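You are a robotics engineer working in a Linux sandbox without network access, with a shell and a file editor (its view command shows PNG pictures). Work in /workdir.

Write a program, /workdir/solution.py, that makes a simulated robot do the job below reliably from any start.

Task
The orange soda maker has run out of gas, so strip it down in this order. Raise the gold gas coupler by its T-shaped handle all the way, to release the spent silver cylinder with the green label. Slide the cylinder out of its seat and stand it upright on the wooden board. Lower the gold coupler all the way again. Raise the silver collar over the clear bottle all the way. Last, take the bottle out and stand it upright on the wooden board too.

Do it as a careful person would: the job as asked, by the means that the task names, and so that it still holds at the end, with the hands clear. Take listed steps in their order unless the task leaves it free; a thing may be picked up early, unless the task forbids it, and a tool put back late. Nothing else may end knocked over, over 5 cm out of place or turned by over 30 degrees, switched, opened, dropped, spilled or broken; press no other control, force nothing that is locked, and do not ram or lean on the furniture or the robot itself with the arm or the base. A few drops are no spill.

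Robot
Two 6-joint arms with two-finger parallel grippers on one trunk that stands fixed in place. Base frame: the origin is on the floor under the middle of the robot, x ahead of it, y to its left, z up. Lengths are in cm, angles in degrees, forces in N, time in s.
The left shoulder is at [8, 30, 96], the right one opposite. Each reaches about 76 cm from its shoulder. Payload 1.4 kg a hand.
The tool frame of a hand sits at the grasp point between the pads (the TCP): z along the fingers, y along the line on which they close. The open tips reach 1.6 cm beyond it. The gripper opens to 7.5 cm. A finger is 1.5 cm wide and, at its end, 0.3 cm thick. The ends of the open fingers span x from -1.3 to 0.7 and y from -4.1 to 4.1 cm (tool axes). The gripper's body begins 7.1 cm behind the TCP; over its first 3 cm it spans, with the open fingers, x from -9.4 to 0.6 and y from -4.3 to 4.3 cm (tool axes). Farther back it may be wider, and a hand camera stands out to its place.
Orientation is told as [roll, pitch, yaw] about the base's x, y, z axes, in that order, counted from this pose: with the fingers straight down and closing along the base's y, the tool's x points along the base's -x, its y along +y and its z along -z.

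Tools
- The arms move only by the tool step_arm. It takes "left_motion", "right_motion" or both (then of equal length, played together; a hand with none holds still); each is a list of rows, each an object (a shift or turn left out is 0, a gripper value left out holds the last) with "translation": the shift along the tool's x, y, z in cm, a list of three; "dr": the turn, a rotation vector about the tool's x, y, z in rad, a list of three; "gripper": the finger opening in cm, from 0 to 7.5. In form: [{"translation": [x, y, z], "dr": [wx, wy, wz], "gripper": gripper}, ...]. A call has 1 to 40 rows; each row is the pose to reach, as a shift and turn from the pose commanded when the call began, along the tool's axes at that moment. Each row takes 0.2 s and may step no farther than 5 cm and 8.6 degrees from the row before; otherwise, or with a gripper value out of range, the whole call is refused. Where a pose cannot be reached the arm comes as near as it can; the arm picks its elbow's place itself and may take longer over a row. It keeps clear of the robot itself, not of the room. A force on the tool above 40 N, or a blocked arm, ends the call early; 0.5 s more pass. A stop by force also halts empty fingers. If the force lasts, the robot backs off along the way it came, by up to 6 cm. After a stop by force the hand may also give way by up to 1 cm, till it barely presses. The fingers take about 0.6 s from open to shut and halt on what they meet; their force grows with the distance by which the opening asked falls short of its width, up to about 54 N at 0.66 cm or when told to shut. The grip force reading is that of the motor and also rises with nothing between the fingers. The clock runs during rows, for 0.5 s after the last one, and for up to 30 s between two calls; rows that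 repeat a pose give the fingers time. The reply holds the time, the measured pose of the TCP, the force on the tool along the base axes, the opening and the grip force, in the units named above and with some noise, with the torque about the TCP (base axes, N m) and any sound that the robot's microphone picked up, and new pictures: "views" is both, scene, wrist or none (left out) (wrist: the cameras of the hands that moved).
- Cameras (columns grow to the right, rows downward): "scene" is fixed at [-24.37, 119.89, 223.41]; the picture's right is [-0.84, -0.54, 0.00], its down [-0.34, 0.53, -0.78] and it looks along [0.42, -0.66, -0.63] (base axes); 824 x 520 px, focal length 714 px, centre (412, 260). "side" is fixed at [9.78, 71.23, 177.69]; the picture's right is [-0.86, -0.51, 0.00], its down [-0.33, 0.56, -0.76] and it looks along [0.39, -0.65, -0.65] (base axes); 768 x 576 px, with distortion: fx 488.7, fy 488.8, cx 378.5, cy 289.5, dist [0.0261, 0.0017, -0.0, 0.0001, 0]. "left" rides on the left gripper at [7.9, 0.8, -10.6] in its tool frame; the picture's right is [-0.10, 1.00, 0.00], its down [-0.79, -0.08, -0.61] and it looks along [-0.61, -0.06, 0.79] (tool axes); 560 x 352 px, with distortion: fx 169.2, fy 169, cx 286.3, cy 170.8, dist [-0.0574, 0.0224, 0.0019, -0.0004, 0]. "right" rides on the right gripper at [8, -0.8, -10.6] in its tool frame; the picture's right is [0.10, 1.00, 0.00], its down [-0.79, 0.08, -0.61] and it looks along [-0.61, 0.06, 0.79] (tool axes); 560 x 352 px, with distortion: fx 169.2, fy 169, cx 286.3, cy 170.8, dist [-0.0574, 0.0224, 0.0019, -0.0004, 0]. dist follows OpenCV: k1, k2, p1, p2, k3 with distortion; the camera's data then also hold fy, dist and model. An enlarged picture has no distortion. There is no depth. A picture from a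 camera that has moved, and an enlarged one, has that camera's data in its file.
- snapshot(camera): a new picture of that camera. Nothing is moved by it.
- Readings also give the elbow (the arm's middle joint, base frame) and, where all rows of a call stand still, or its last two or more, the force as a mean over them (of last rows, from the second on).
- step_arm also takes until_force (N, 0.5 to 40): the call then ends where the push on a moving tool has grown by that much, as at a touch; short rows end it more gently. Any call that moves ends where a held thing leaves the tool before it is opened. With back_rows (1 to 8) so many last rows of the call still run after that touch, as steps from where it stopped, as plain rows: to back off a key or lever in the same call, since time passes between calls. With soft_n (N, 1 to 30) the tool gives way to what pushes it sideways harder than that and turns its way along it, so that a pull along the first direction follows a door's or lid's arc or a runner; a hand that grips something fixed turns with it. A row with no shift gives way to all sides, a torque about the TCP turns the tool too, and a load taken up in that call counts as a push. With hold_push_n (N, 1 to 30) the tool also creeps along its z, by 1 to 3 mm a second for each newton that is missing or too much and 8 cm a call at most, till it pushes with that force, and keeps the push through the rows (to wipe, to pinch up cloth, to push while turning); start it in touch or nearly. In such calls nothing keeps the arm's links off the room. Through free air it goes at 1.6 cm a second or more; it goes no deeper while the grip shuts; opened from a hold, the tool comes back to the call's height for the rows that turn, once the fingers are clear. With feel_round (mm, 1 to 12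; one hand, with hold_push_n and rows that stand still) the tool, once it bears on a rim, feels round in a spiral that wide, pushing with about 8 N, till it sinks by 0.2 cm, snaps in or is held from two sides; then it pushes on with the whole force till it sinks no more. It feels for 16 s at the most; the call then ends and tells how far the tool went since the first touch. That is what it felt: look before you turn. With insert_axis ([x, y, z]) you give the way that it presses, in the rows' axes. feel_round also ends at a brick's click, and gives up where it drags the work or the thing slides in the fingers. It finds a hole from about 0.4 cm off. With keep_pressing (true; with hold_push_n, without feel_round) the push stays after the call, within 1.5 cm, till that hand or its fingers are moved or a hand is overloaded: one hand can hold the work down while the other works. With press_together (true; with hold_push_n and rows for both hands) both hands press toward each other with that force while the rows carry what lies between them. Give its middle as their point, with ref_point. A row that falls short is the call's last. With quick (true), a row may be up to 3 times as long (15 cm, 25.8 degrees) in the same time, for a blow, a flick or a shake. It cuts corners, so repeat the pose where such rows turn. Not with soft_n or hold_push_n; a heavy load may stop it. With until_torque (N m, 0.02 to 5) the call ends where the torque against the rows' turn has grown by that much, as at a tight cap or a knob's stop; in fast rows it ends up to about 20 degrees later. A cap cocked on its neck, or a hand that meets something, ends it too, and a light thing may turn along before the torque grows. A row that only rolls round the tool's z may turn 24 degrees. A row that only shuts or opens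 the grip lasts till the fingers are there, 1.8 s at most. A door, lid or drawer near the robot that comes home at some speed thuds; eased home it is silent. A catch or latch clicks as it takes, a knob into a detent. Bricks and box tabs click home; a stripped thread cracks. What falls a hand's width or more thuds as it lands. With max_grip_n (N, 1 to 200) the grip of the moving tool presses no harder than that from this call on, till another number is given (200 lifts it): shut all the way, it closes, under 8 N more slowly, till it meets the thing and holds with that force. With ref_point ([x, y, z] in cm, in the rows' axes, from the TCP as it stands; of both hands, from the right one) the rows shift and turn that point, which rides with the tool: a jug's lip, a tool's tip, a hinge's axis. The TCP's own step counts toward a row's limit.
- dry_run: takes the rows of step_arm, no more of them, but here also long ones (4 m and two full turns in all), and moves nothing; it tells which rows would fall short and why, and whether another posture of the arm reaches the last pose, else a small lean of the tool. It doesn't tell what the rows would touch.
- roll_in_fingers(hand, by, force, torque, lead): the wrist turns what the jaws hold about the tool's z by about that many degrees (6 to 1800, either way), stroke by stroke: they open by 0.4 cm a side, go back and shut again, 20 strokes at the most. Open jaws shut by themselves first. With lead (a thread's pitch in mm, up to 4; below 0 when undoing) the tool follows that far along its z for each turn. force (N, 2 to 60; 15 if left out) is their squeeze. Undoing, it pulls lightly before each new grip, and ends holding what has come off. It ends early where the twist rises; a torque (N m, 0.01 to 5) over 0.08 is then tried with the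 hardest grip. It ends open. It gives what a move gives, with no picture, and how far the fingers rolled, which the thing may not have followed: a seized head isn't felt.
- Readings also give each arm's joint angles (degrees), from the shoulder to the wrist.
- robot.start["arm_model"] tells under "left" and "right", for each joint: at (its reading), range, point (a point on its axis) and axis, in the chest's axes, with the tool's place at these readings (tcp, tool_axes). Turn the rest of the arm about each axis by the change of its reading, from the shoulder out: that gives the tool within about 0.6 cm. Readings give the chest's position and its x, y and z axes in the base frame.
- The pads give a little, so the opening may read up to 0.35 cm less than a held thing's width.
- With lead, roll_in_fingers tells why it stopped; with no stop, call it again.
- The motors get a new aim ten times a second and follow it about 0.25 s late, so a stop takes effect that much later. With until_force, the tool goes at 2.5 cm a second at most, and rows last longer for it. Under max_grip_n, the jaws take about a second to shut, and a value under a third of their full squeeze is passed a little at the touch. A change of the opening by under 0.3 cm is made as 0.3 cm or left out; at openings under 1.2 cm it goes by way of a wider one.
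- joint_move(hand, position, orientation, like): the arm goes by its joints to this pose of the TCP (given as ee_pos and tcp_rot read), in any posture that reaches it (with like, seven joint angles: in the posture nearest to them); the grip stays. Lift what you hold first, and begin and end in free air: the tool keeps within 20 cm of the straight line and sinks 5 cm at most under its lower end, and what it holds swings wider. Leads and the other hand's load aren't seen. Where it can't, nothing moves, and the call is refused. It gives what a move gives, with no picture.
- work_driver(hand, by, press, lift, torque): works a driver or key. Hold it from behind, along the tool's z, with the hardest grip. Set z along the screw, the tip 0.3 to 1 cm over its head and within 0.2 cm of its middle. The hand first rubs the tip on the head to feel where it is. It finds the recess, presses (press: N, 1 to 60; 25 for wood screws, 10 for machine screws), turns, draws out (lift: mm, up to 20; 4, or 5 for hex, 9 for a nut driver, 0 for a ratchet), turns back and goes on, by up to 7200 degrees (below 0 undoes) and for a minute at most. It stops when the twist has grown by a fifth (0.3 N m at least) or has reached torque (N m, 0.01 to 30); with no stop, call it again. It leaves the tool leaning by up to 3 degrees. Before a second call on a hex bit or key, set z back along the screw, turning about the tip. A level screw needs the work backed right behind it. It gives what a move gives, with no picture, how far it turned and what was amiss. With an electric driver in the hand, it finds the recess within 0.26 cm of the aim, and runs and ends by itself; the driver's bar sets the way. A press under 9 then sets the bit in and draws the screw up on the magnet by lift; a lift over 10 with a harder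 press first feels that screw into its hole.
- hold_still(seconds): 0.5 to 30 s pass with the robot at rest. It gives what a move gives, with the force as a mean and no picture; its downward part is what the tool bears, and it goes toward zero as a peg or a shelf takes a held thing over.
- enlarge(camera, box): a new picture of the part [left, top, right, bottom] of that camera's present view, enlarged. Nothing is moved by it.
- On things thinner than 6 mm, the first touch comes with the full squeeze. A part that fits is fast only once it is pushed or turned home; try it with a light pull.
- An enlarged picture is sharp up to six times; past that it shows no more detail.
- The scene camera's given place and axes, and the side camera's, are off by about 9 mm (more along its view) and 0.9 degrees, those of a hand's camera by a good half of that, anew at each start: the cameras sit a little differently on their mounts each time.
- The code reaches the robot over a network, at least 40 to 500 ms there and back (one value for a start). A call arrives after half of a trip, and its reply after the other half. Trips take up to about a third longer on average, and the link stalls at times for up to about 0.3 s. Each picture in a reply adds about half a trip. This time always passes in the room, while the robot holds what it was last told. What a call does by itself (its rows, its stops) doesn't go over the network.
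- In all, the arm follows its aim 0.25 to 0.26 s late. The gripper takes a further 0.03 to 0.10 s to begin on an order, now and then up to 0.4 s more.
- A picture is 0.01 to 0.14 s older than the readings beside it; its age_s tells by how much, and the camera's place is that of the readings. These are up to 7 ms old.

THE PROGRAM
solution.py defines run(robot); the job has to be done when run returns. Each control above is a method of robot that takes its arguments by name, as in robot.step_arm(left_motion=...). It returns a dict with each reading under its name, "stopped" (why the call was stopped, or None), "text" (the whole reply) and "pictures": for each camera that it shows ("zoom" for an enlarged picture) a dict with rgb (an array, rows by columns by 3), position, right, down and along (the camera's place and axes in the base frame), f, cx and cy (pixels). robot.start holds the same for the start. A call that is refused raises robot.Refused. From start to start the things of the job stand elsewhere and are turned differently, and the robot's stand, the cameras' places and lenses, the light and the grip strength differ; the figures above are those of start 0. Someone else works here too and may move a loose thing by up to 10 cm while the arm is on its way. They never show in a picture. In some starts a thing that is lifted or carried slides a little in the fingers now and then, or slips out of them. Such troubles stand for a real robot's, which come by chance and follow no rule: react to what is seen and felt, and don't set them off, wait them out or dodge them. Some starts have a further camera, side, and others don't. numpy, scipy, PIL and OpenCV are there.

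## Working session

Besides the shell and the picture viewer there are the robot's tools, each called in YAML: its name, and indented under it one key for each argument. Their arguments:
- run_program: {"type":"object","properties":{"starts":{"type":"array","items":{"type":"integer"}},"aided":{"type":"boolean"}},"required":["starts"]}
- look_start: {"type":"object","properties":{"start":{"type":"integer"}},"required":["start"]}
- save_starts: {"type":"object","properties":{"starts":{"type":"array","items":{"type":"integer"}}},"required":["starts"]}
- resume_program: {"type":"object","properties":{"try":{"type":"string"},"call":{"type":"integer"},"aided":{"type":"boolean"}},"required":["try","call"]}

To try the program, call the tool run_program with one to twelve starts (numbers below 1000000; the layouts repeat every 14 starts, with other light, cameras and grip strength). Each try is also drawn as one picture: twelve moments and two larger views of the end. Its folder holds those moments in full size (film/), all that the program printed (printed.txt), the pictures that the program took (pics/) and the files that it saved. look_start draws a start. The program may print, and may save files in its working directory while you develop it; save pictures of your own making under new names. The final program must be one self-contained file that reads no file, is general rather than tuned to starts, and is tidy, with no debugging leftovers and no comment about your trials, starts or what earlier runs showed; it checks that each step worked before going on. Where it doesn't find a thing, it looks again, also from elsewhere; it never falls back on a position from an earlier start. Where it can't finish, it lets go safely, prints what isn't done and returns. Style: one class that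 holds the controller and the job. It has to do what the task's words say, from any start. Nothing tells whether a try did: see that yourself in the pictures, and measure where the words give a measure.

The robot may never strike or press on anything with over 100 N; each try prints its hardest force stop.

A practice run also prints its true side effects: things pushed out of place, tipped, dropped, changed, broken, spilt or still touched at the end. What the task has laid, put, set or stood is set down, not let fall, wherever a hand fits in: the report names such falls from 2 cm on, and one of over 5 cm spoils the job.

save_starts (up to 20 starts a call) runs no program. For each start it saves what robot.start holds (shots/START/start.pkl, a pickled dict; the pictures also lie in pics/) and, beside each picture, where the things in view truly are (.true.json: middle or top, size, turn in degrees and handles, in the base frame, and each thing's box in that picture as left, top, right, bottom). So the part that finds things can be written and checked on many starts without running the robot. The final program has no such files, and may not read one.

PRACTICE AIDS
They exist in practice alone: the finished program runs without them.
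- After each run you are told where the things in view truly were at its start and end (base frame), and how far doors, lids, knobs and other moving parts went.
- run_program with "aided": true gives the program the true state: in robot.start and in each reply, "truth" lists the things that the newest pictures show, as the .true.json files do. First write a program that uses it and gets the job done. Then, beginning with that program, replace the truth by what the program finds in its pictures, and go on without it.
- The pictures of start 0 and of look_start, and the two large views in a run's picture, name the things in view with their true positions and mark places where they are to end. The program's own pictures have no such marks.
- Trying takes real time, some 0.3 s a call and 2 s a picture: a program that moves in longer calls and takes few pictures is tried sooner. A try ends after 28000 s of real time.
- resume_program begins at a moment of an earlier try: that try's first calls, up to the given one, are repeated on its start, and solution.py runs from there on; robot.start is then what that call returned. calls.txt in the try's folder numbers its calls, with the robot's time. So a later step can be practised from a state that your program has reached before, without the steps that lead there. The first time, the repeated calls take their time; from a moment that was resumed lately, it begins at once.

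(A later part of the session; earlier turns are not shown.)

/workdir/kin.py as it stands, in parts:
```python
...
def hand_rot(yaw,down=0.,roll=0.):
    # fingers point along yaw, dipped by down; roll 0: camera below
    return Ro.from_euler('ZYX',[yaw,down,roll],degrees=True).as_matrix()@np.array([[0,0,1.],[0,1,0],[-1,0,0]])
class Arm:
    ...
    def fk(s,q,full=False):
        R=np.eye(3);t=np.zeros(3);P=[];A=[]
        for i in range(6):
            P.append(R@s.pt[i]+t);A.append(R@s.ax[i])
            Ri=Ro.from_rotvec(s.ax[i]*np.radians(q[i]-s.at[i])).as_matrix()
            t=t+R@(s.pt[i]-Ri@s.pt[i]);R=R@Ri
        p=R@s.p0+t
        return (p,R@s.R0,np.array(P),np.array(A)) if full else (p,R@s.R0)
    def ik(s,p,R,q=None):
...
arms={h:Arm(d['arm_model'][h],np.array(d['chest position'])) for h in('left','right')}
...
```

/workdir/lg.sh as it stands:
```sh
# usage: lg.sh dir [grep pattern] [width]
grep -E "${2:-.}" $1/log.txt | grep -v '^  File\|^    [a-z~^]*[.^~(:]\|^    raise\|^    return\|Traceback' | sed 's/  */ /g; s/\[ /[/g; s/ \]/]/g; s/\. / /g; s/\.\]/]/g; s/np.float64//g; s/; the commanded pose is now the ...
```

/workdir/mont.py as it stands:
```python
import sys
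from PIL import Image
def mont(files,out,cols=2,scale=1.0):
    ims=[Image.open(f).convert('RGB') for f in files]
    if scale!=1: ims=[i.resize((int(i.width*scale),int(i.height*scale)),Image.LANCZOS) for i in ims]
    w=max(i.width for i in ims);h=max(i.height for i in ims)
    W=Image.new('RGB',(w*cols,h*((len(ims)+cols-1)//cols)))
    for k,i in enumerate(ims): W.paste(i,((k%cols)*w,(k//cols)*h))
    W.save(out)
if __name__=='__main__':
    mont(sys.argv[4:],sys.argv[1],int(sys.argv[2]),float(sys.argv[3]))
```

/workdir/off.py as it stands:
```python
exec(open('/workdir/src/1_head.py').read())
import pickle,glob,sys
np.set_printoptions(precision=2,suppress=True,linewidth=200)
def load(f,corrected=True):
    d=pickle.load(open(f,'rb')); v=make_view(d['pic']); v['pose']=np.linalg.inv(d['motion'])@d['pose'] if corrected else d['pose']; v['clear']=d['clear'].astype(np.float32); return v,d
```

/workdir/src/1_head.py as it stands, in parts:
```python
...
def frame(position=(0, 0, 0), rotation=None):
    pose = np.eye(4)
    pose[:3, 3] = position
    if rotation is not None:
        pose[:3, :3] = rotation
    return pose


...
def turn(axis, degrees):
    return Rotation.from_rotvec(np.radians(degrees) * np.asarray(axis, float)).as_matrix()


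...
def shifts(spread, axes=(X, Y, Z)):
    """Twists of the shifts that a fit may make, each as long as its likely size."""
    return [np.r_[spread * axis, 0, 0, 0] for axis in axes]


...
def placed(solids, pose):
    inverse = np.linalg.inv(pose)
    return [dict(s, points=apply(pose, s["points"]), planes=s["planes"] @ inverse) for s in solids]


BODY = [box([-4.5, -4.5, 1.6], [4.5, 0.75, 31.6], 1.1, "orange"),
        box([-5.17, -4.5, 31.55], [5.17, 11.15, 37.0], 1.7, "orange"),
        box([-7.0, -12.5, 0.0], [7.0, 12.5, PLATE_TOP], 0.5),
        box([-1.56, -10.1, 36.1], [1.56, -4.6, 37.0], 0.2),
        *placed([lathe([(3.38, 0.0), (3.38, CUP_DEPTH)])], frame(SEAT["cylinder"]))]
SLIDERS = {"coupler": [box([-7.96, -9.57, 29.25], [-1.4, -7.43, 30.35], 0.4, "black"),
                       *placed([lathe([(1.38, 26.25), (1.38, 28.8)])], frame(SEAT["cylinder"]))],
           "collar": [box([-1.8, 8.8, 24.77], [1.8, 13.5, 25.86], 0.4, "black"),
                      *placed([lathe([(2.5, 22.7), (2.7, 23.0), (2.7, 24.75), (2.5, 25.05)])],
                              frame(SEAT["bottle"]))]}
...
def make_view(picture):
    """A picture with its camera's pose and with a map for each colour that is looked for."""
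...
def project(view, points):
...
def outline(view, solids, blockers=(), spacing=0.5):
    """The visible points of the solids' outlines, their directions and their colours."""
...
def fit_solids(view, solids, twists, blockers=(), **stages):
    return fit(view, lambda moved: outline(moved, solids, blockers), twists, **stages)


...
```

```bash
cd /workdir && for d in runs/019_start1 runs/019_start4; do sh lg.sh $d . 175 | sed -n '/>> drive left/,/done drive/p' | sed 's/cyl\[.*//; s/cp -0.0//'; echo; done; sh lg.sh runs/019_start4 . 175 | sed -n '/^57 /,/^69 /p' | sed 's/bot\[.*//; s/m\[.*col 4.5//'; python3 mont.py a.png 2 0.6 runs/019_start1/fit152_30.jpg runs/019_start1/fit171_31.jpg runs/019_start4/fit065_10.jpg runs/019_start4/fit083_16.jpg
```

```text
>> drive left 4.5 right @156
157 299s l n11 [0.1 12.8 25.7] [-55 1 91] lag [0.1 0.8 2.4] F[0 -2 -1] w1.17 | m[57.9 -9.6]t0 y1  col 4.5 
157 299s r n11 [-3.1 -1.6 12.4] [0 -1 0] lag [-0.3 -1.2 -3.4] F[-1 0 3] w5.31 | m[57.9 -9.6]t0 y1  col 4.5 
158 302s l n11 [0.1 12.8 25.7] [-54 2 91] lag [0.1 0.8 2.6] F[5 -6 1] w1.17 | m[57.9 -9.6]t0 y1  col 4.49 
158 302s r n11 [-3 -1.6 12.4] [0 -2 1] lag [-0.4 -1.2 -3.4] F[0 3 2] w5.31 | m[57.9 -9.6]t0 y1  col 4.49 
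159 305s l n11 [0.1 12.9 25.7] [-54 2 91] lag [0.1 0.8 2.6] F[5 -4 1] w1.17 | m[57.9 -9.6]t0 y1  col 4.49 
159 305s r n11 [-3 -1.6 12.4] [0 -2 0] lag [-0.4 -1.3 -3.3] F[-3 -1 2] w5.31 | m[57.9 -9.6]t0 y1  col 4.49 
160 308s l n11 [0 12.8 25.7] [-54 2 91] lag [0.2 0.8 2.6] F[-1 -1 0] w1.17 | m[57.9 -9.6]t0 y1  col 4.48 
160 308s r n11 [-3 -1.6 12.4] [0 -2 0] lag [-0.4 -1.2 -3.3] F[0 0 3] w5.31 | m[57.9 -9.6]t0 y1  col 4.48 
161 311s l n11 [0 12.8 25.6] [-54 2 91] lag [0.2 0.9 2.6] F[0 -2 2] w1.17 | m[57.9 -9.6]t0 y1  col 4.48 
161 311s r n11 [-3 -1.6 12.4] [0 -2 0] lag [-0.4 -1.2 -3.4] F[-2 2 -1] w5.31 | m[57.9 -9.6]t0 y1  col 4.48 
162 316s l n19 [-0 12.8 25.7] [-54 2 91] lag [0.2 0.8 2.6] F[0 -2 0] w1.17 | m[57.9 -9.6]t0 y2  col 4.46 
162 316s r n19 [-3 -1.6 12.4] [0 -3 0] lag [-0.4 -1.2 -3.3] F[-2 3 0] w5.28 | m[57.9 -9.6]t0 y2  col 4.46 
163 321s l n19 [-0 12.8 26.1] [-54 1 91] lag [0.2 0.8 2.2] F[0 -2 2] w1.17 | m[57.9 -9.6]t0 y2  col 3.98 
163 321s r n19 [-3 -1.6 12.4] [0 -2 0] lag [-0.4 -1.2 -3.3] F[-1 3 0] w5.28 | m[57.9 -9.6]t0 y2  col 3.98 
164 326s l n19 [-0.4 13 27.6] [-54 0 91] lag [0.5 0.6 1.1] F[2 -3 2] w1.17 | m[57.8 -9.5]t0 y2  col 2.47 
164 326s r n19 [-3.1 -1.5 12.4] [0 -2 0] lag [-0.3 -1.3 -3.3] F[1 3 0] w5.28 | m[57.8 -9.5]t0 y2  col 2.47 
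165 331s l n19 [-0.3 13 29] [-54 0 91] lag [0.4 0.7 1.3] F[2 -2 4] w1.17 | m[57.8 -9.5]t0 y2  col 1.12 
165 331s r n19 [-3 -1.5 12.4] [0 -3 0] lag [-0.4 -1.3 -3.3] F[-2 2 0] w5.31 | m[57.8 -9.5]t0 y2  col 1.12 
166 335s l n19 [-0.2 13 29.7] [-54 1 91] lag [0.3 0.7 1.9] F[1 -2 3] w1.17 | m[57.8 -9.5]t0 y2  col 0.37 
166 335s r n19 [-3 -1.6 12.4] [0 -2 0] lag [-0.4 -1.3 -3.3] F[-4 1 0] w5.31 | m[57.8 -9.5]t0 y2  col 0.37 
167 338s l n19 [-1 13.8 30] [-54 6 91] lag [1 -0.1 2.4] F[-15 5 -11] w1.26 !! stopped in row 10 (left hand): the arm was blocked | m[57.6 -8.6]t0 y4  col 0.3 
167 338s r n19 [-3.1 -0.9 12.3] [2 -7 1] lag [-0.3 -2 -3.2] F[-2 0 3] w5.31 !! stopped in row 10 (left hand): the arm was blocked | m[57.6 -8.6]t0 y4  col 0.3 
168 339s l n1 [-0.5 13.5 29.9] [-55 6 91] lag [-0.4 0.4 0.1] F[-3 2 -3] w1.23 | m[57.8 -8.9]t0 y4  col 0.29 
168 339s r n1 [-3 -1 12.4] [2 -7 1] lag [-0.1 0.2 -0.1] F[0 0 0] w5.28 | m[57.8 -8.9]t0 y4  col 0.29 
 done drive | m[57.8 -8.9]t0 y4  col 0.29 

>> drive left 4.5 right @157
158 278s l n12 [0.1 12.8 25.3] [-55 0 90] lag [-0 1 2.7] F[-1 -1 -5] w1.18 | m[68.1 -4.5]t0 y0  col 4.44 
158 278s r n12 [-3 -2.3 12.3] [-1 -1 0] lag [-0.2 -1.1 -4.1] F[-1 1 5] w5.29 | m[68.1 -4.5]t0 y0  col 4.44 
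159 282s l n11 [0.2 12.8 25.4] [-54 1 90] lag [-0.1 1 2.8] F[4 -2 0] w1.18 | m[68.2 -4.5]t0 y0  col 4.38 
159 282s r n11 [-3 -2.3 12.3] [-1 -1 0] lag [-0.2 -1.1 -4.1] F[-6 -2 1] w5.29 | m[68.2 -4.5]t0 y0  col 4.38 
160 285s l n11 [0.2 12.8 25.8] [-54 0 90] lag [-0.1 0.9 2.4] F[5 -2 1] w1.18 | m[68.2 -4.4]t0 y0  col 3.87 
160 285s r n11 [-2.9 -2.3 12.3] [-1 -1 0] lag [-0.3 -1.2 -4] F[-8 -2 1] w5.29 | m[68.2 -4.4]t0 y0  col 3.87 
161 288s l n11 [0.3 12.9 26.9] [-54 -1 91] lag [-0.2 0.9 1.8] F[14 -4 6] w1.18 | m[68.2 -4.4]t0 y0  col 2.82 
161 288s r n11 [-2.8 -2.2 12.2] [0 -2 0] lag [-0.3 -1.2 -4] F[-6 0 1] w5.29 | m[68.2 -4.4]t0 y0  col 2.82 
162 291s l n12 [0.3 13.1 27.8] [-53 0 90] lag [-0.2 0.7 1.9] F[5 -3 2] w1.18 | m[68.3 -4.2]t0 y0  col 1.9 
162 291s r n12 [-2.8 -2 12.2] [0 -2 0] lag [-0.4 -1.4 -4] F[-7 -2 0] w5.29 | m[68.3 -4.2]t0 y0  col 1.9 
163 294s l n12 [0.2 13.3 29.5] [-53 -1 90] lag [-0.2 0.5 1.1] F[11 -4 6] w1.18 | m[68.3 -4]t0 y0  col 0.17 
163 294s r n12 [-2.7 -1.9 12.2] [0 -2 0] lag [-0.5 -1.6 -4] F[-7 -2 0] w5.29 | m[68.3 -4]t0 y0  col 0.17 
164 297s l n12 [0.1 13.6 29.7] [-53 1 90] lag [-0.2 0.2 2.7] F[6 -1 2] w1.18 | m[68.3 -3.6]t1 y1  col 0.17 
164 297s r n12 [-2.7 -1.6 12.3] [0 -2 0] lag [-0.4 -1.8 -4.1] F[0 1 0] w5.29 | m[68.3 -3.6]t1 y1  col 0.17 
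165 299s l n4 [0.1 13.5 29.5] [-53 1 90] lag [-0 0.1 0.1] F[1 0 0] w1.18 | m[68.3 -3.6]t1 y1  col 0.17 
165 299s r n4 [-2.8 -1.4 12.5] [1 -3 0] lag [0 -0.2 -0.2] F[-4 -2 -1] w5.29 | m[68.3 -3.6]t1 y1  col 0.17 
 done drive | m[68.3 -3.6]t1 y1  col 0.17 

57 102s r n1 [0.2 -8.5 16] [58 0 0] lag [0 0.3 -0.5] F[-6 -1 -1] w5.74 |  cyl[-0.1 -8.5 1.6]t0 
 fit057_09 share 0.96 moved [-0.1 -0.2 -0.3] [1.4 -0.6 -0] 0.0s
 done pick [0.2 -8.4 1.3] |  cyl[-0.1 -8.5 1.6]t0 
58 104s r n3 [0.3 -9.9 16.1] [59 -4 3] lag [0 0.2 -0.7] F[-8 0 0] w5.74 |  cyl[0 -9.5 1.8]t4 
59 105s r n1 [0.3 -9.9 16.1] [59 -5 3] lag [-0 0.1 -0.9] F[-4 0 2] w5.74 |  cyl[0 -9.5 1.8]t4 
60 106s r n1 [0.3 -9.9 16.1] [59 -5 3] lag [-0 0 -1.1] F[1 0 2] w5.74 |  cyl[0 -9.5 1.8]t4 
61 107s r n1 [0.4 -9.9 16.1] [59 -5 3] lag [-0.1 -0.1 -1.3] F[4 0 3] w5.74 |  cyl[0 -9.6 1.8]t5 
62 113s r n28 [-8.5 -17.2 18.7] [55 3 2] lag [-0.4 0.2 7.6] F[6 -1 -7] w5.71 |  cyl[-8.7 -17.3 4]t2 
 done hop [-9.2 -17.4 4] |  cyl[-8.7 -17.3 4]t2 
63 114s r n3 [-8.6 -17.3 19] [55 3 2] lag [-0.5 0.3 8.2] F[-1 0 -10] w5.71 |  cyl[-8.8 -17.3 4.3]t3 
 done hop [-9.4 -17.5 4.4] |  cyl[-8.8 -17.3 4.3]t3 
64 116s r n3 [-8.6 -17.3 18.4] [55 2 1] lag [-0.2 0.2 6.9] F[8 -2 -6] w5.71 |  cyl[-8.7 -17.4 3.6]t1 
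 done hop [-8.9 -17.5 3.7] |  cyl[-8.7 -17.4 3.6]t1 
 done weigh {'cylinder': 12.5, 'bottle': 1.0} [-8.9 -17.5 3.7] |  cyl[-8.7 -17.4 3.6]t1 
65 117s r n1 [-8.6 -17.3 18.3] [54 2 1] lag [-0.2 0.2 6.9] F[2 0 -7] w5.71 |  cyl[-8.7 -17.4 3.6]t1 
 fit065_10 share 0.95 moved [-0.1 -0.2 -0.4] [4 -1.9 -0.1] 0.1s
66 125s r n33 [-11.8 7.2 14.8] [66 7 2] lag [0.6 0.2 -1.4] F[-3 -2 4] w5.71 |  cyl[-12.3 7 0.2]t8 
 done hop [-12.7 6.7 -0.1] |  cyl[-12.3 7 0.2]t8 
>> release right 0.0 65 @66
67 126s r n1 [-11.8 7.2 14.8] [66 7 2] lag [0.6 0.2 -1.4] F[-4 -2 4] w5.71 |  cyl[-12.3 7 0.2]t8 
 fit067_11 share 0.93 moved [-0.2 -0 0.1] [-1.5 -0.4 0.2] 0.0s
68 127s r n3 [-12.4 6.7 14.8] [65 5 1] lag [-0.1 -0 -0.7] F[3 0 3] w5.71 |  cyl[-12.8 6.5 0.2]t5 
 done hop [-12.8 6.3 -0.1] |  cyl[-12.8 6.5 0.2]t5 
69 128s r n1 [-12.3 6.6 14.8] [65 5 1] lag [-0 0.1 -0] F[-3 -2 0] w5.71 |  cyl[-12.8 6.5 0.2]t5 
```

View /workdir/a.png

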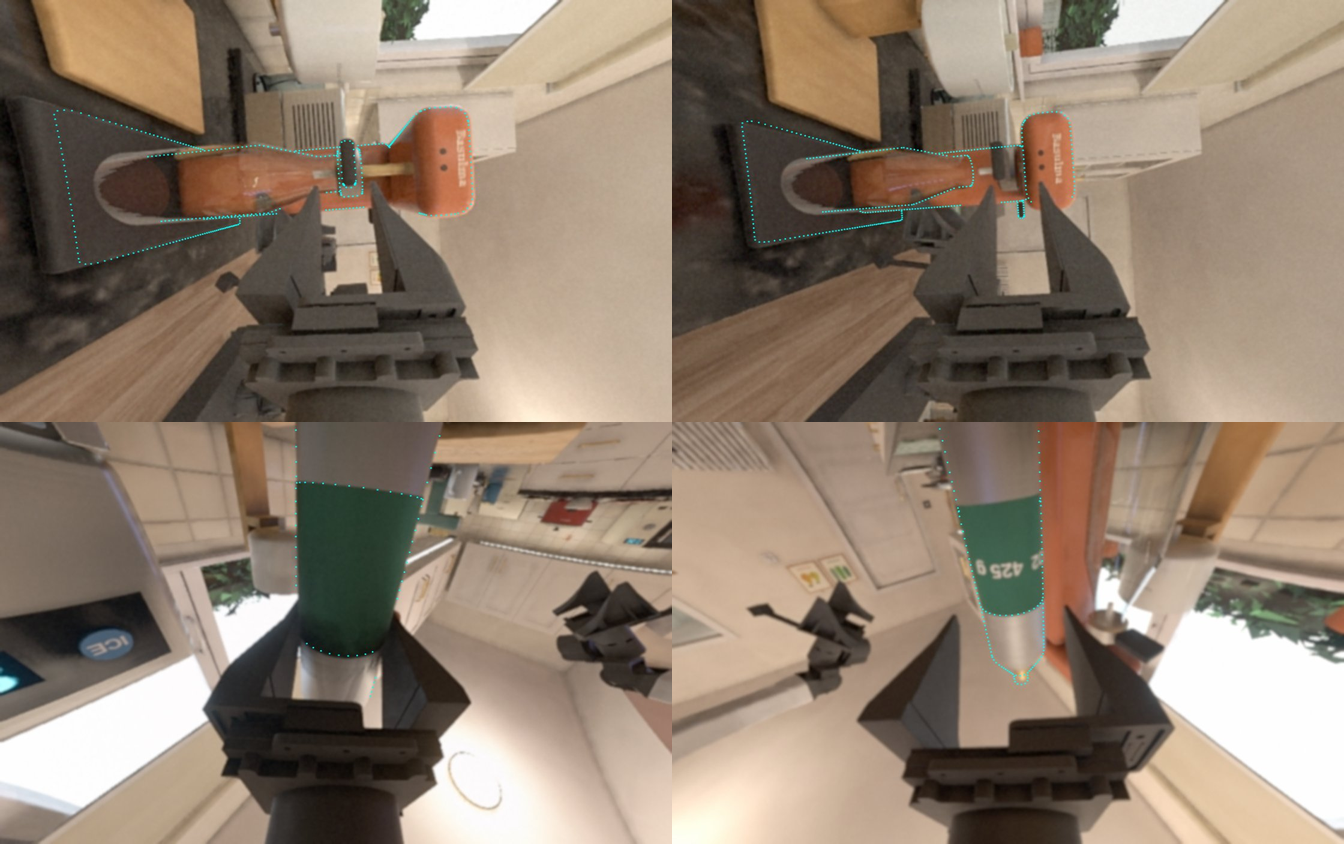

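```bash
cd /workdir && cat > t6.py <<'EOF'
from off import *
ims=[]
for a,b in (('runs/019_start4/fit057_09.pkl','runs/019_start4/fit065_10.pkl'),('runs/019_start4/fit065_10.pkl','runs/019_start4/fit067_11.pkl')):
    A=pickle.load(open(a,'rb'))['pic']['rgb']; B=pickle.load(open(b,'rb'))['pic']['rgb']
    im=np.dstack([A[...,0],B[...,0],B[...,0]])[:260,190:380]; ims.append(cv2.resize(np.clip(im*1.5,0,255).astype(np.uint8),None,fx=2.5,fy=2.5))
cv2.imwrite('a.png',np.hstack(ims)[...,::-1])
EOF
python3 t6.py; cat > job.py <<'EOF'
def run(robot):
    robot.step_arm(left_motion=[{}],right_motion=[{}],views='wrist')
    for c in ('scene','side'):
        if c in robot.start['pictures'] or 1:
            try:
                v=make_view(robot.snapshot(camera=c)['pictures'][c]); u=project(v,np.array([[68.3,8,121.]]))[0]
                robot.enlarge(camera=c,box=[int(u[0]-45),int(u[1]-35),int(u[0]+45),int(u[1]+35)])
            except Exception as e: print(e)
EOF
cat src/1_head.py src/2_ctl.py src/dev.py job.py > solution.py; grep -n "^16[4-8]" runs/019_start4/calls.txt | cut -c1-150
```

```text
164:164 290.9 s step_arm
165:165 294.1 s step_arm
166:166 297.3 s step_arm
167:167 298.9 s step_arm
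168:168 300.1 s step_arm
```

View /workdir/a.png

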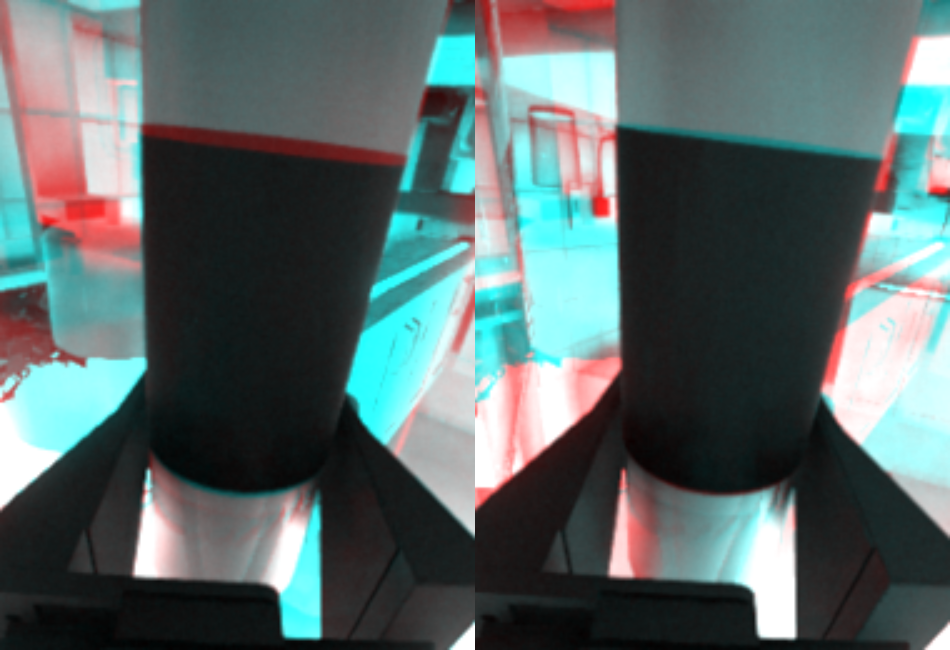

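resume_program:
  try: "019_start4"
  call: 166
  aided: true

```text
start 4: the program ran to its end; ended at 301 s after 5 calls; force stops 0; side effects: soda maker is still touched; soda collar is still touched; picture: runs/020_start4/film.png
truly, at the start (base frame, cm): gas coupler middle [65.7, -12.5, 121.3], slid to -0.0 (shut 0.0, open 5.2); gas cylinder middle [68.0, -12.5, 106.2], turned 180.0 degrees; wooden board middle [67.7, 29.8, 92.1], turned 179.0 degrees; soda maker collar middle [68.0, 3.4, 116.6], slid to 4.5 (shut 0.0, open 4.5); soda bottle middle [68.0, 2.2, 103.8], turned 180.0 degrees; dish cloth middle [63.2, -48.2, 91.1], its own corners [[53.8, -38.4, 91.1], [53.3, -57.1, 91.1], [72.1, -57.7, 91.1], [72.6, -39.1, 91.1]], 100% lying open; cutlery drawer middle [75.7, 28.0, 77.1], slid to 0.0 (shut 0.0, open 41.0); candle drawer middle [75.4, -37.0, 76.9], slid to 0.0 (shut 0.0, open 41.0); ice drawer middle [78.0, -38.0, 95.5], slid to 0.0 (shut 0.0, open 14.0); ice button middle [72.5, -32.0, 113.0], slid to -0.0 (shut 0.0, open 0.2); milk jug middle [70.3, 57.1, 96.0], turned -80.0 degrees; soda maker middle [68.0, -4.0, 109.5], turned 180.0 degrees
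truly, at the end (base frame, cm): gas coupler middle [66.3, -12.2, 121.3], slid to -0.0 (shut 0.0, open 5.2); gas cylinder middle [67.8, 37.3, 106.8], turned -158.0 degrees; wooden board middle [67.7, 29.8, 92.1], turned 179.0 degrees; soda maker collar middle [68.3, 3.8, 121.0], slid to 0.16 (shut 0.0, open 4.5); soda bottle middle [68.2, 2.5, 103.9], turned -179.0 degrees; soda maker middle [68.3, -3.6, 109.6], turned -179.0 degrees; fizz button middle [68.4, 1.4, 128.3], slid to -0.0 (shut 0.0, open 0.2); old filter cartridge middle [88.0, -3.0, 116.9], turned -90.0 degrees; water filter middle [88.5, -3.0, 106.0], turned -90.0 degrees; ice button middle [72.5, -32.0, 113.0], slid to -0.0 (shut 0.0, open 0.2); new filter cartridge middle [94.0, 9.5, 96.7], turned -90.0 degrees; ice drawer middle [78.0, -38.0, 95.5], slid to 0.0 (shut 0.0, open 14.0); water jug middle [95.6, 16.2, 98.5], turned -70.0 degrees; ice maker middle [89.0, -38.0, 104.5], turned -90.0 degrees; candle drawer middle [75.4, -37.0, 76.9], slid to 0.0 (shut 0.0, open 41.0); cutlery drawer middle [75.7, 28.0, 77.1], slid to 0.0 (shut 0.0, open 41.0)
truly, parts that move: gas coupler slides from 0 (shut) to 52 (open) mm: -0 at the start, -0 to 52 on the way, -0 at the end; soda maker collar slides from 0 (shut) to 45 (open) mm: 45 at the start, 1.6 to 45 on the way, 1.6 at the end; cutlery drawer slides from 0 (shut) to 410 (open) mm: 0 at the start, 0 to 0 on the way, 0 at the end; candle drawer slides from 0 (shut) to 410 (open) mm: 0 at the start, 0 to 0 on the way, 0 at the end; ice drawer slides from 0 (shut) to 140 (open) mm: 0 at the start, 0 to 0 on the way, 0 at the end; ice button slides from 0 (shut) to 2 (open) mm: -0 at the start, -0 to -0 on the way, -0 at the end; fizz button slides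 from 0 (shut) to 2 (open) mm: -0 at the start, -0 to -0 on the way, -0 at the end; froth button slides from 0 (shut) to 2 (open) mm: -0 at the start, -0 to -0 on the way, -0 at the end
```

```bash
cd /workdir && ls runs/020_start4/pics/*.png | tail -6; cat runs/020_start4/printed.txt; python3 - <<'EOF'
import cv2,glob,numpy as np
fs=sorted(glob.glob('/workdir/runs/020_start4/pics/*.png'))
ims=[]
for f in fs:
    if 'zoom' in f or 'left' in f or 'right' in f:
        im=cv2.imread(f); 
        if 'left' in f: im=im[90:230,200:380]
        im=cv2.resize(im,(640,480),interpolation=cv2.INTER_CUBIC); ims.append((255*(im/255.)**.7).astype(np.uint8))
ims=ims[-4:]
while len(ims)<4: ims.append(ims[0]*0)
cv2.imwrite('/workdir/a.png',np.vstack([np.hstack(ims[:2]),np.hstack(ims[2:])]))
EOF
```

```text
runs/020_start4/pics/202_left.png
runs/020_start4/pics/202_right.png
runs/020_start4/pics/203_scene.png
runs/020_start4/pics/204_zoom.png
runs/020_start4/pics/205_side.png
runs/020_start4/pics/206_zoom.png
```

View /workdir/a.png

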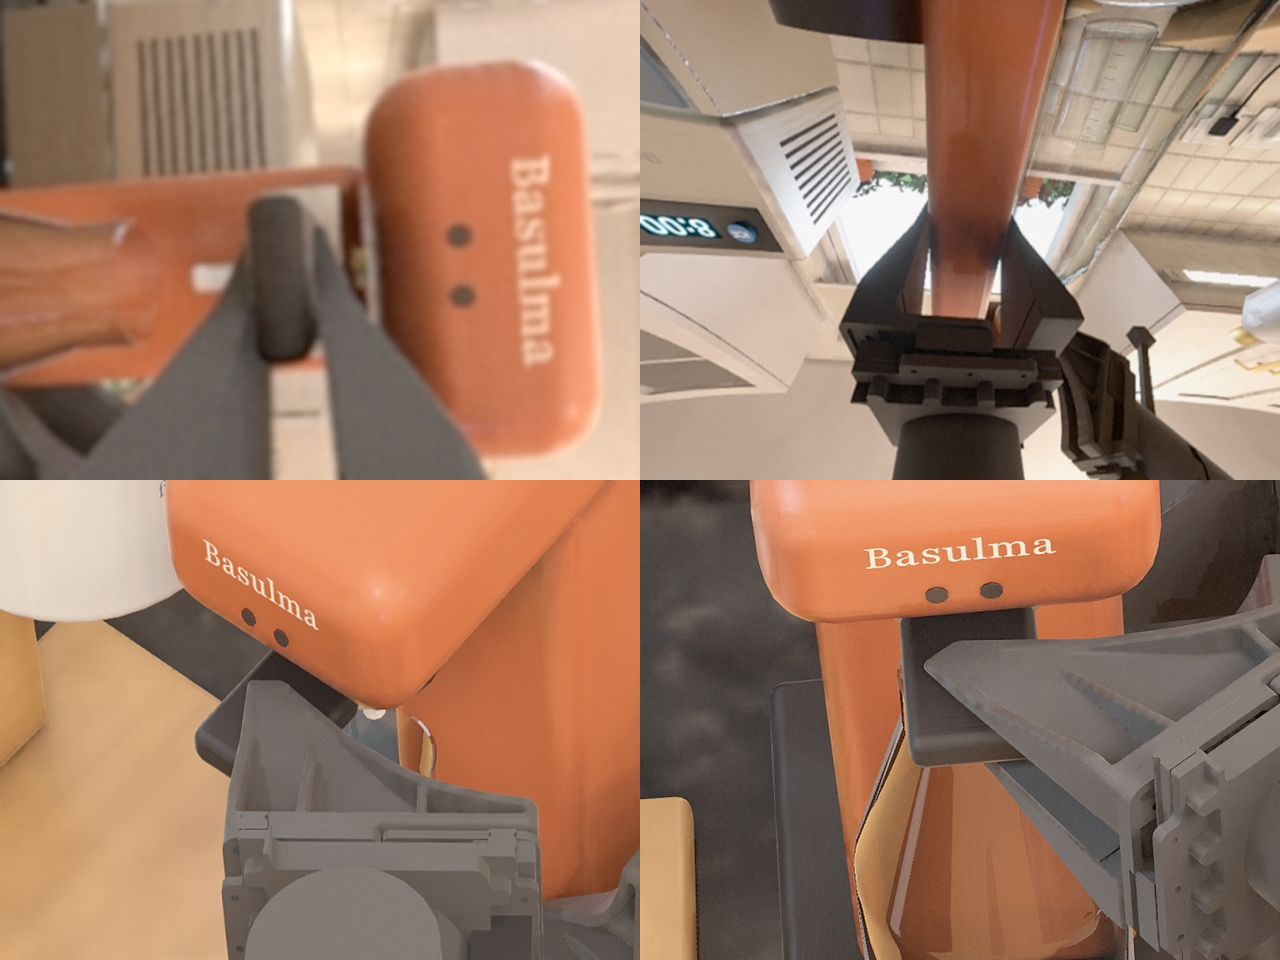

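```bash
cd /workdir && cat > t7.py <<'EOF'
from off import *
import json
ims=[]
for n in ('204_zoom','206_zoom'):
    j=json.load(open(f'runs/020_start4/pics/{n}.json')); j['rgb']=cv2.imread(f'runs/020_start4/pics/{n}.png')[...,::-1].copy()
    v=make_view(j); M=frame([68.3,-3.6,91],turn(Z,1)); v['pose']=np.linalg.inv(M)@v['pose']
    r,d=v['pose'][:3,0],v['pose'][:3,1]
    S=BODY+placed(SLIDERS['collar'],frame(4.34*Z))
    m,sh=fit_solids(v,BODY[:2],shifts(1.5,(r,d)),bands=(1.2,.5,.25),windows=(.3,.2,.1)); print(m[:3,3],sh,j['rgb'].shape)
    im=(255*(j['rgb']/255.)**.7).astype(np.uint8)
    for u in project(v,outline(v,placed(S,m),spacing=.2)[0]): cv2.circle(im,(int(u[0]),int(u[1])),1,(0,255,255),-1)
    ims.append(cv2.resize(im,(640,498)))
cv2.imwrite('a.png',np.hstack(ims)[...,::-1])
EOF
python3 t7.py; cat > t8.py <<'EOF'
from kin import *
np.set_printoptions(precision=0,suppress=True,linewidth=170)
K=np.array([80,80,80,40,10,10.])
def C(h,p,R,F):
    q,e=arms[h].ik(np.array(p,float),R); pc,Rc,P,A=arms[h].fk(q,True)
    J=np.cross(A,pc-P)/100; dq=np.degrees(J@F/K); qa=q+dq
    lim=arms[h].lim; ok=e<.1 and (qa>lim[:,0]).all() and (qa<lim[:,1]).all()
    return q,ok,np.linalg.norm(arms[h].fk(qa)[0]-pc),dq
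for yaw,roll in((-55,90),(-75,90),(-85,90),(-55,-90),(-75,-90)):
  for sl in ([.08,.5,1],[0,.25,1]):
    print(yaw,roll,sl,end=': ')
    for m in([53,-9,91],[58,-9,91],[63,-14,91],[68,-4,91]):
        q,ok,l,dq=C('left',np.add(m,[0,12.4,29]),hand_rot(yaw,0,roll),30*np.array(sl)); print('%4.1f%s(%d)'%(l,' ' if ok else 'x',q[4]-90),dq.round().astype(int).tolist(),end=' ')
    print()
for m in([53,-9,91],[58,-9,91],[63,-14,91],[68,-4,91]):
    q,ok,l,dq=C('right',np.add(m,[-3.2,-1.75,12.5]),hand_rot(0),-30*np.array([.08,.5,1.07])); print('helper',l.round(),ok,q,dq)
    q,ok,l,dq=C('right',np.add(m,[-4.4,-8.5,34]),hand_rot(55,0,-90),30*np.array([-.06,-.18,1])); print('coupler',l.round(),ok,q,dq)
EOF
python3 t8.py
```

```text
[-3.78 -0.27 -1.71] 0.36923076923076925 (520, 824, 3)
[-0.16 -0.75  0.59] 0.6730769230769231 (576, 768, 3)
-55 90 [0.08, 0.5, 1]: 26.8 (-30) [-6, -12, -10, -10, 13, -8] 28.5 (-33) [-6, -13, -10, -10, 13, -8] 32.4 (-29) [-7, -14, -11, -10, 13, -8] 30.9 (-42) [-7, -14, -10, -10, 13, -8] 
-55 90 [0, 0.25, 1]: 25.5 (-30) [-3, -12, -10, -10, 6, -8] 27.2 (-33) [-3, -13, -10, -10, 6, -8] 30.8 (-29) [-3, -14, -11, -10, 6, -8] 29.5 (-42) [-3, -14, -10, -10, 6, -8] 
-75 90 [0.08, 0.5, 1]: 22.9 (-58) [-6, -11, -10, -9, 9, -8] 24.6 (-59) [-6, -12, -10, -8, 9, -8] 28.7 (-55) [-7, -14, -10, -9, 9, -8] 26.3 (-67) [-7, -13, -9, -8, 9, -8] 
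-75 90 [0, 0.25, 1]: 22.0 (-58) [-3, -11, -10, -9, 4, -8] 23.7 (-59) [-3, -12, -10, -8, 4, -8] 27.5 (-55) [-3, -14, -10, -9, 4, -8] 25.4 (-67) [-3, -14, -9, -8, 4, -8] 
-85 90 [0.08, 0.5, 1]: 20.5 (-70) [-6, -11, -9, -7, 7, -8] 22.2 (-72) [-6, -12, -9, -7, 7, -8] 26.2 (-68) [-7, -14, -9, -8, 7, -8] 23.3x(-79) [-7, -13, -8, -6, 9, -8] 
-85 90 [0, 0.25, 1]: 19.9 (-70) [-3, -11, -9, -7, 3, -8] 21.6 (-72) [-3, -12, -9, -7, 3, -8] 25.4 (-68) [-3, -14, -9, -8, 3, -8] 22.7x(-79) [-3, -13, -8, -6, 4, -8] 
-55 -90 [0.08, 0.5, 1]: 20.6 (-40) [-6, -11, -9, -7, 7, 8] 22.3 (-42) [-6, -12, -9, -7, 7, 8] 26.3 (-38) [-7, -14, -9, -8, 7, 8] 23.1x(-48) [-7, -13, -8, -6, 8, 8] 
-55 -90 [0, 0.25, 1]: 20.0 (-40) [-3, -11, -9, -7, 3, 8] 21.7 (-42) [-3, -12, -9, -7, 3, 8] 25.5 (-38) [-3, -14, -9, -8, 3, 8] 22.5x(-48) [-3, -13, -8, -6, 3, 8] 
-75 -90 [0.08, 0.5, 1]: 16.5 (-63) [-6, -11, -8, -5, 2, 8] 18.2 (-64) [-6, -12, -8, -5, 2, 8] 21.0x(-59) [-6, -13, -8, -5, 4, 8] 19.0x(-67) [-7, -12, -7, -4, 6, 8] 
-75 -90 [0, 0.25, 1]: 16.4 (-63) [-3, -11, -8, -5, 0, 8] 18.1 (-64) [-3, -12, -8, -5, 0, 8] 20.6x(-59) [-3, -13, -8, -5, 1, 8] 18.6x(-67) [-3, -12, -7, -4, 4, 8] 
helper 20.0 True [ 35.   7. 132. -48. 125.  -0.] [-4. 10. 11. 10. 14. -4.]
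coupler 20.0 True [  3. -11. 108.  -7.  38. -90.] [ -1.  -9. -10.  -9.   3.  -8.]
helper 23.0 True [ 31.  15. 121. -46. 121.   0.] [-5. 11. 11. 11. 14. -4.]
coupler 21.0 True [  2.   0.  98.  -8.  37. -90.] [ -2. -10. -10.  -9.   3.  -8.]
helper 25.0 True [ 21.  19. 115. -45. 111.  -0.] [-6. 12. 11. 11. 14. -4.]
coupler 22.0 True [ -5.  11.  85.  -7.  30. -90.] [ -2. -11. -10.  -8.   3.  -8.]
helper 28.0 True [ 30.  37.  89. -35. 120.  -0.] [-6. 14. 11. 11. 14. -4.]
coupler 27.0 True [  8.  24.  68.  -3.  43. -90.] [ -2. -13. -10.  -9.   3.  -8.]
```

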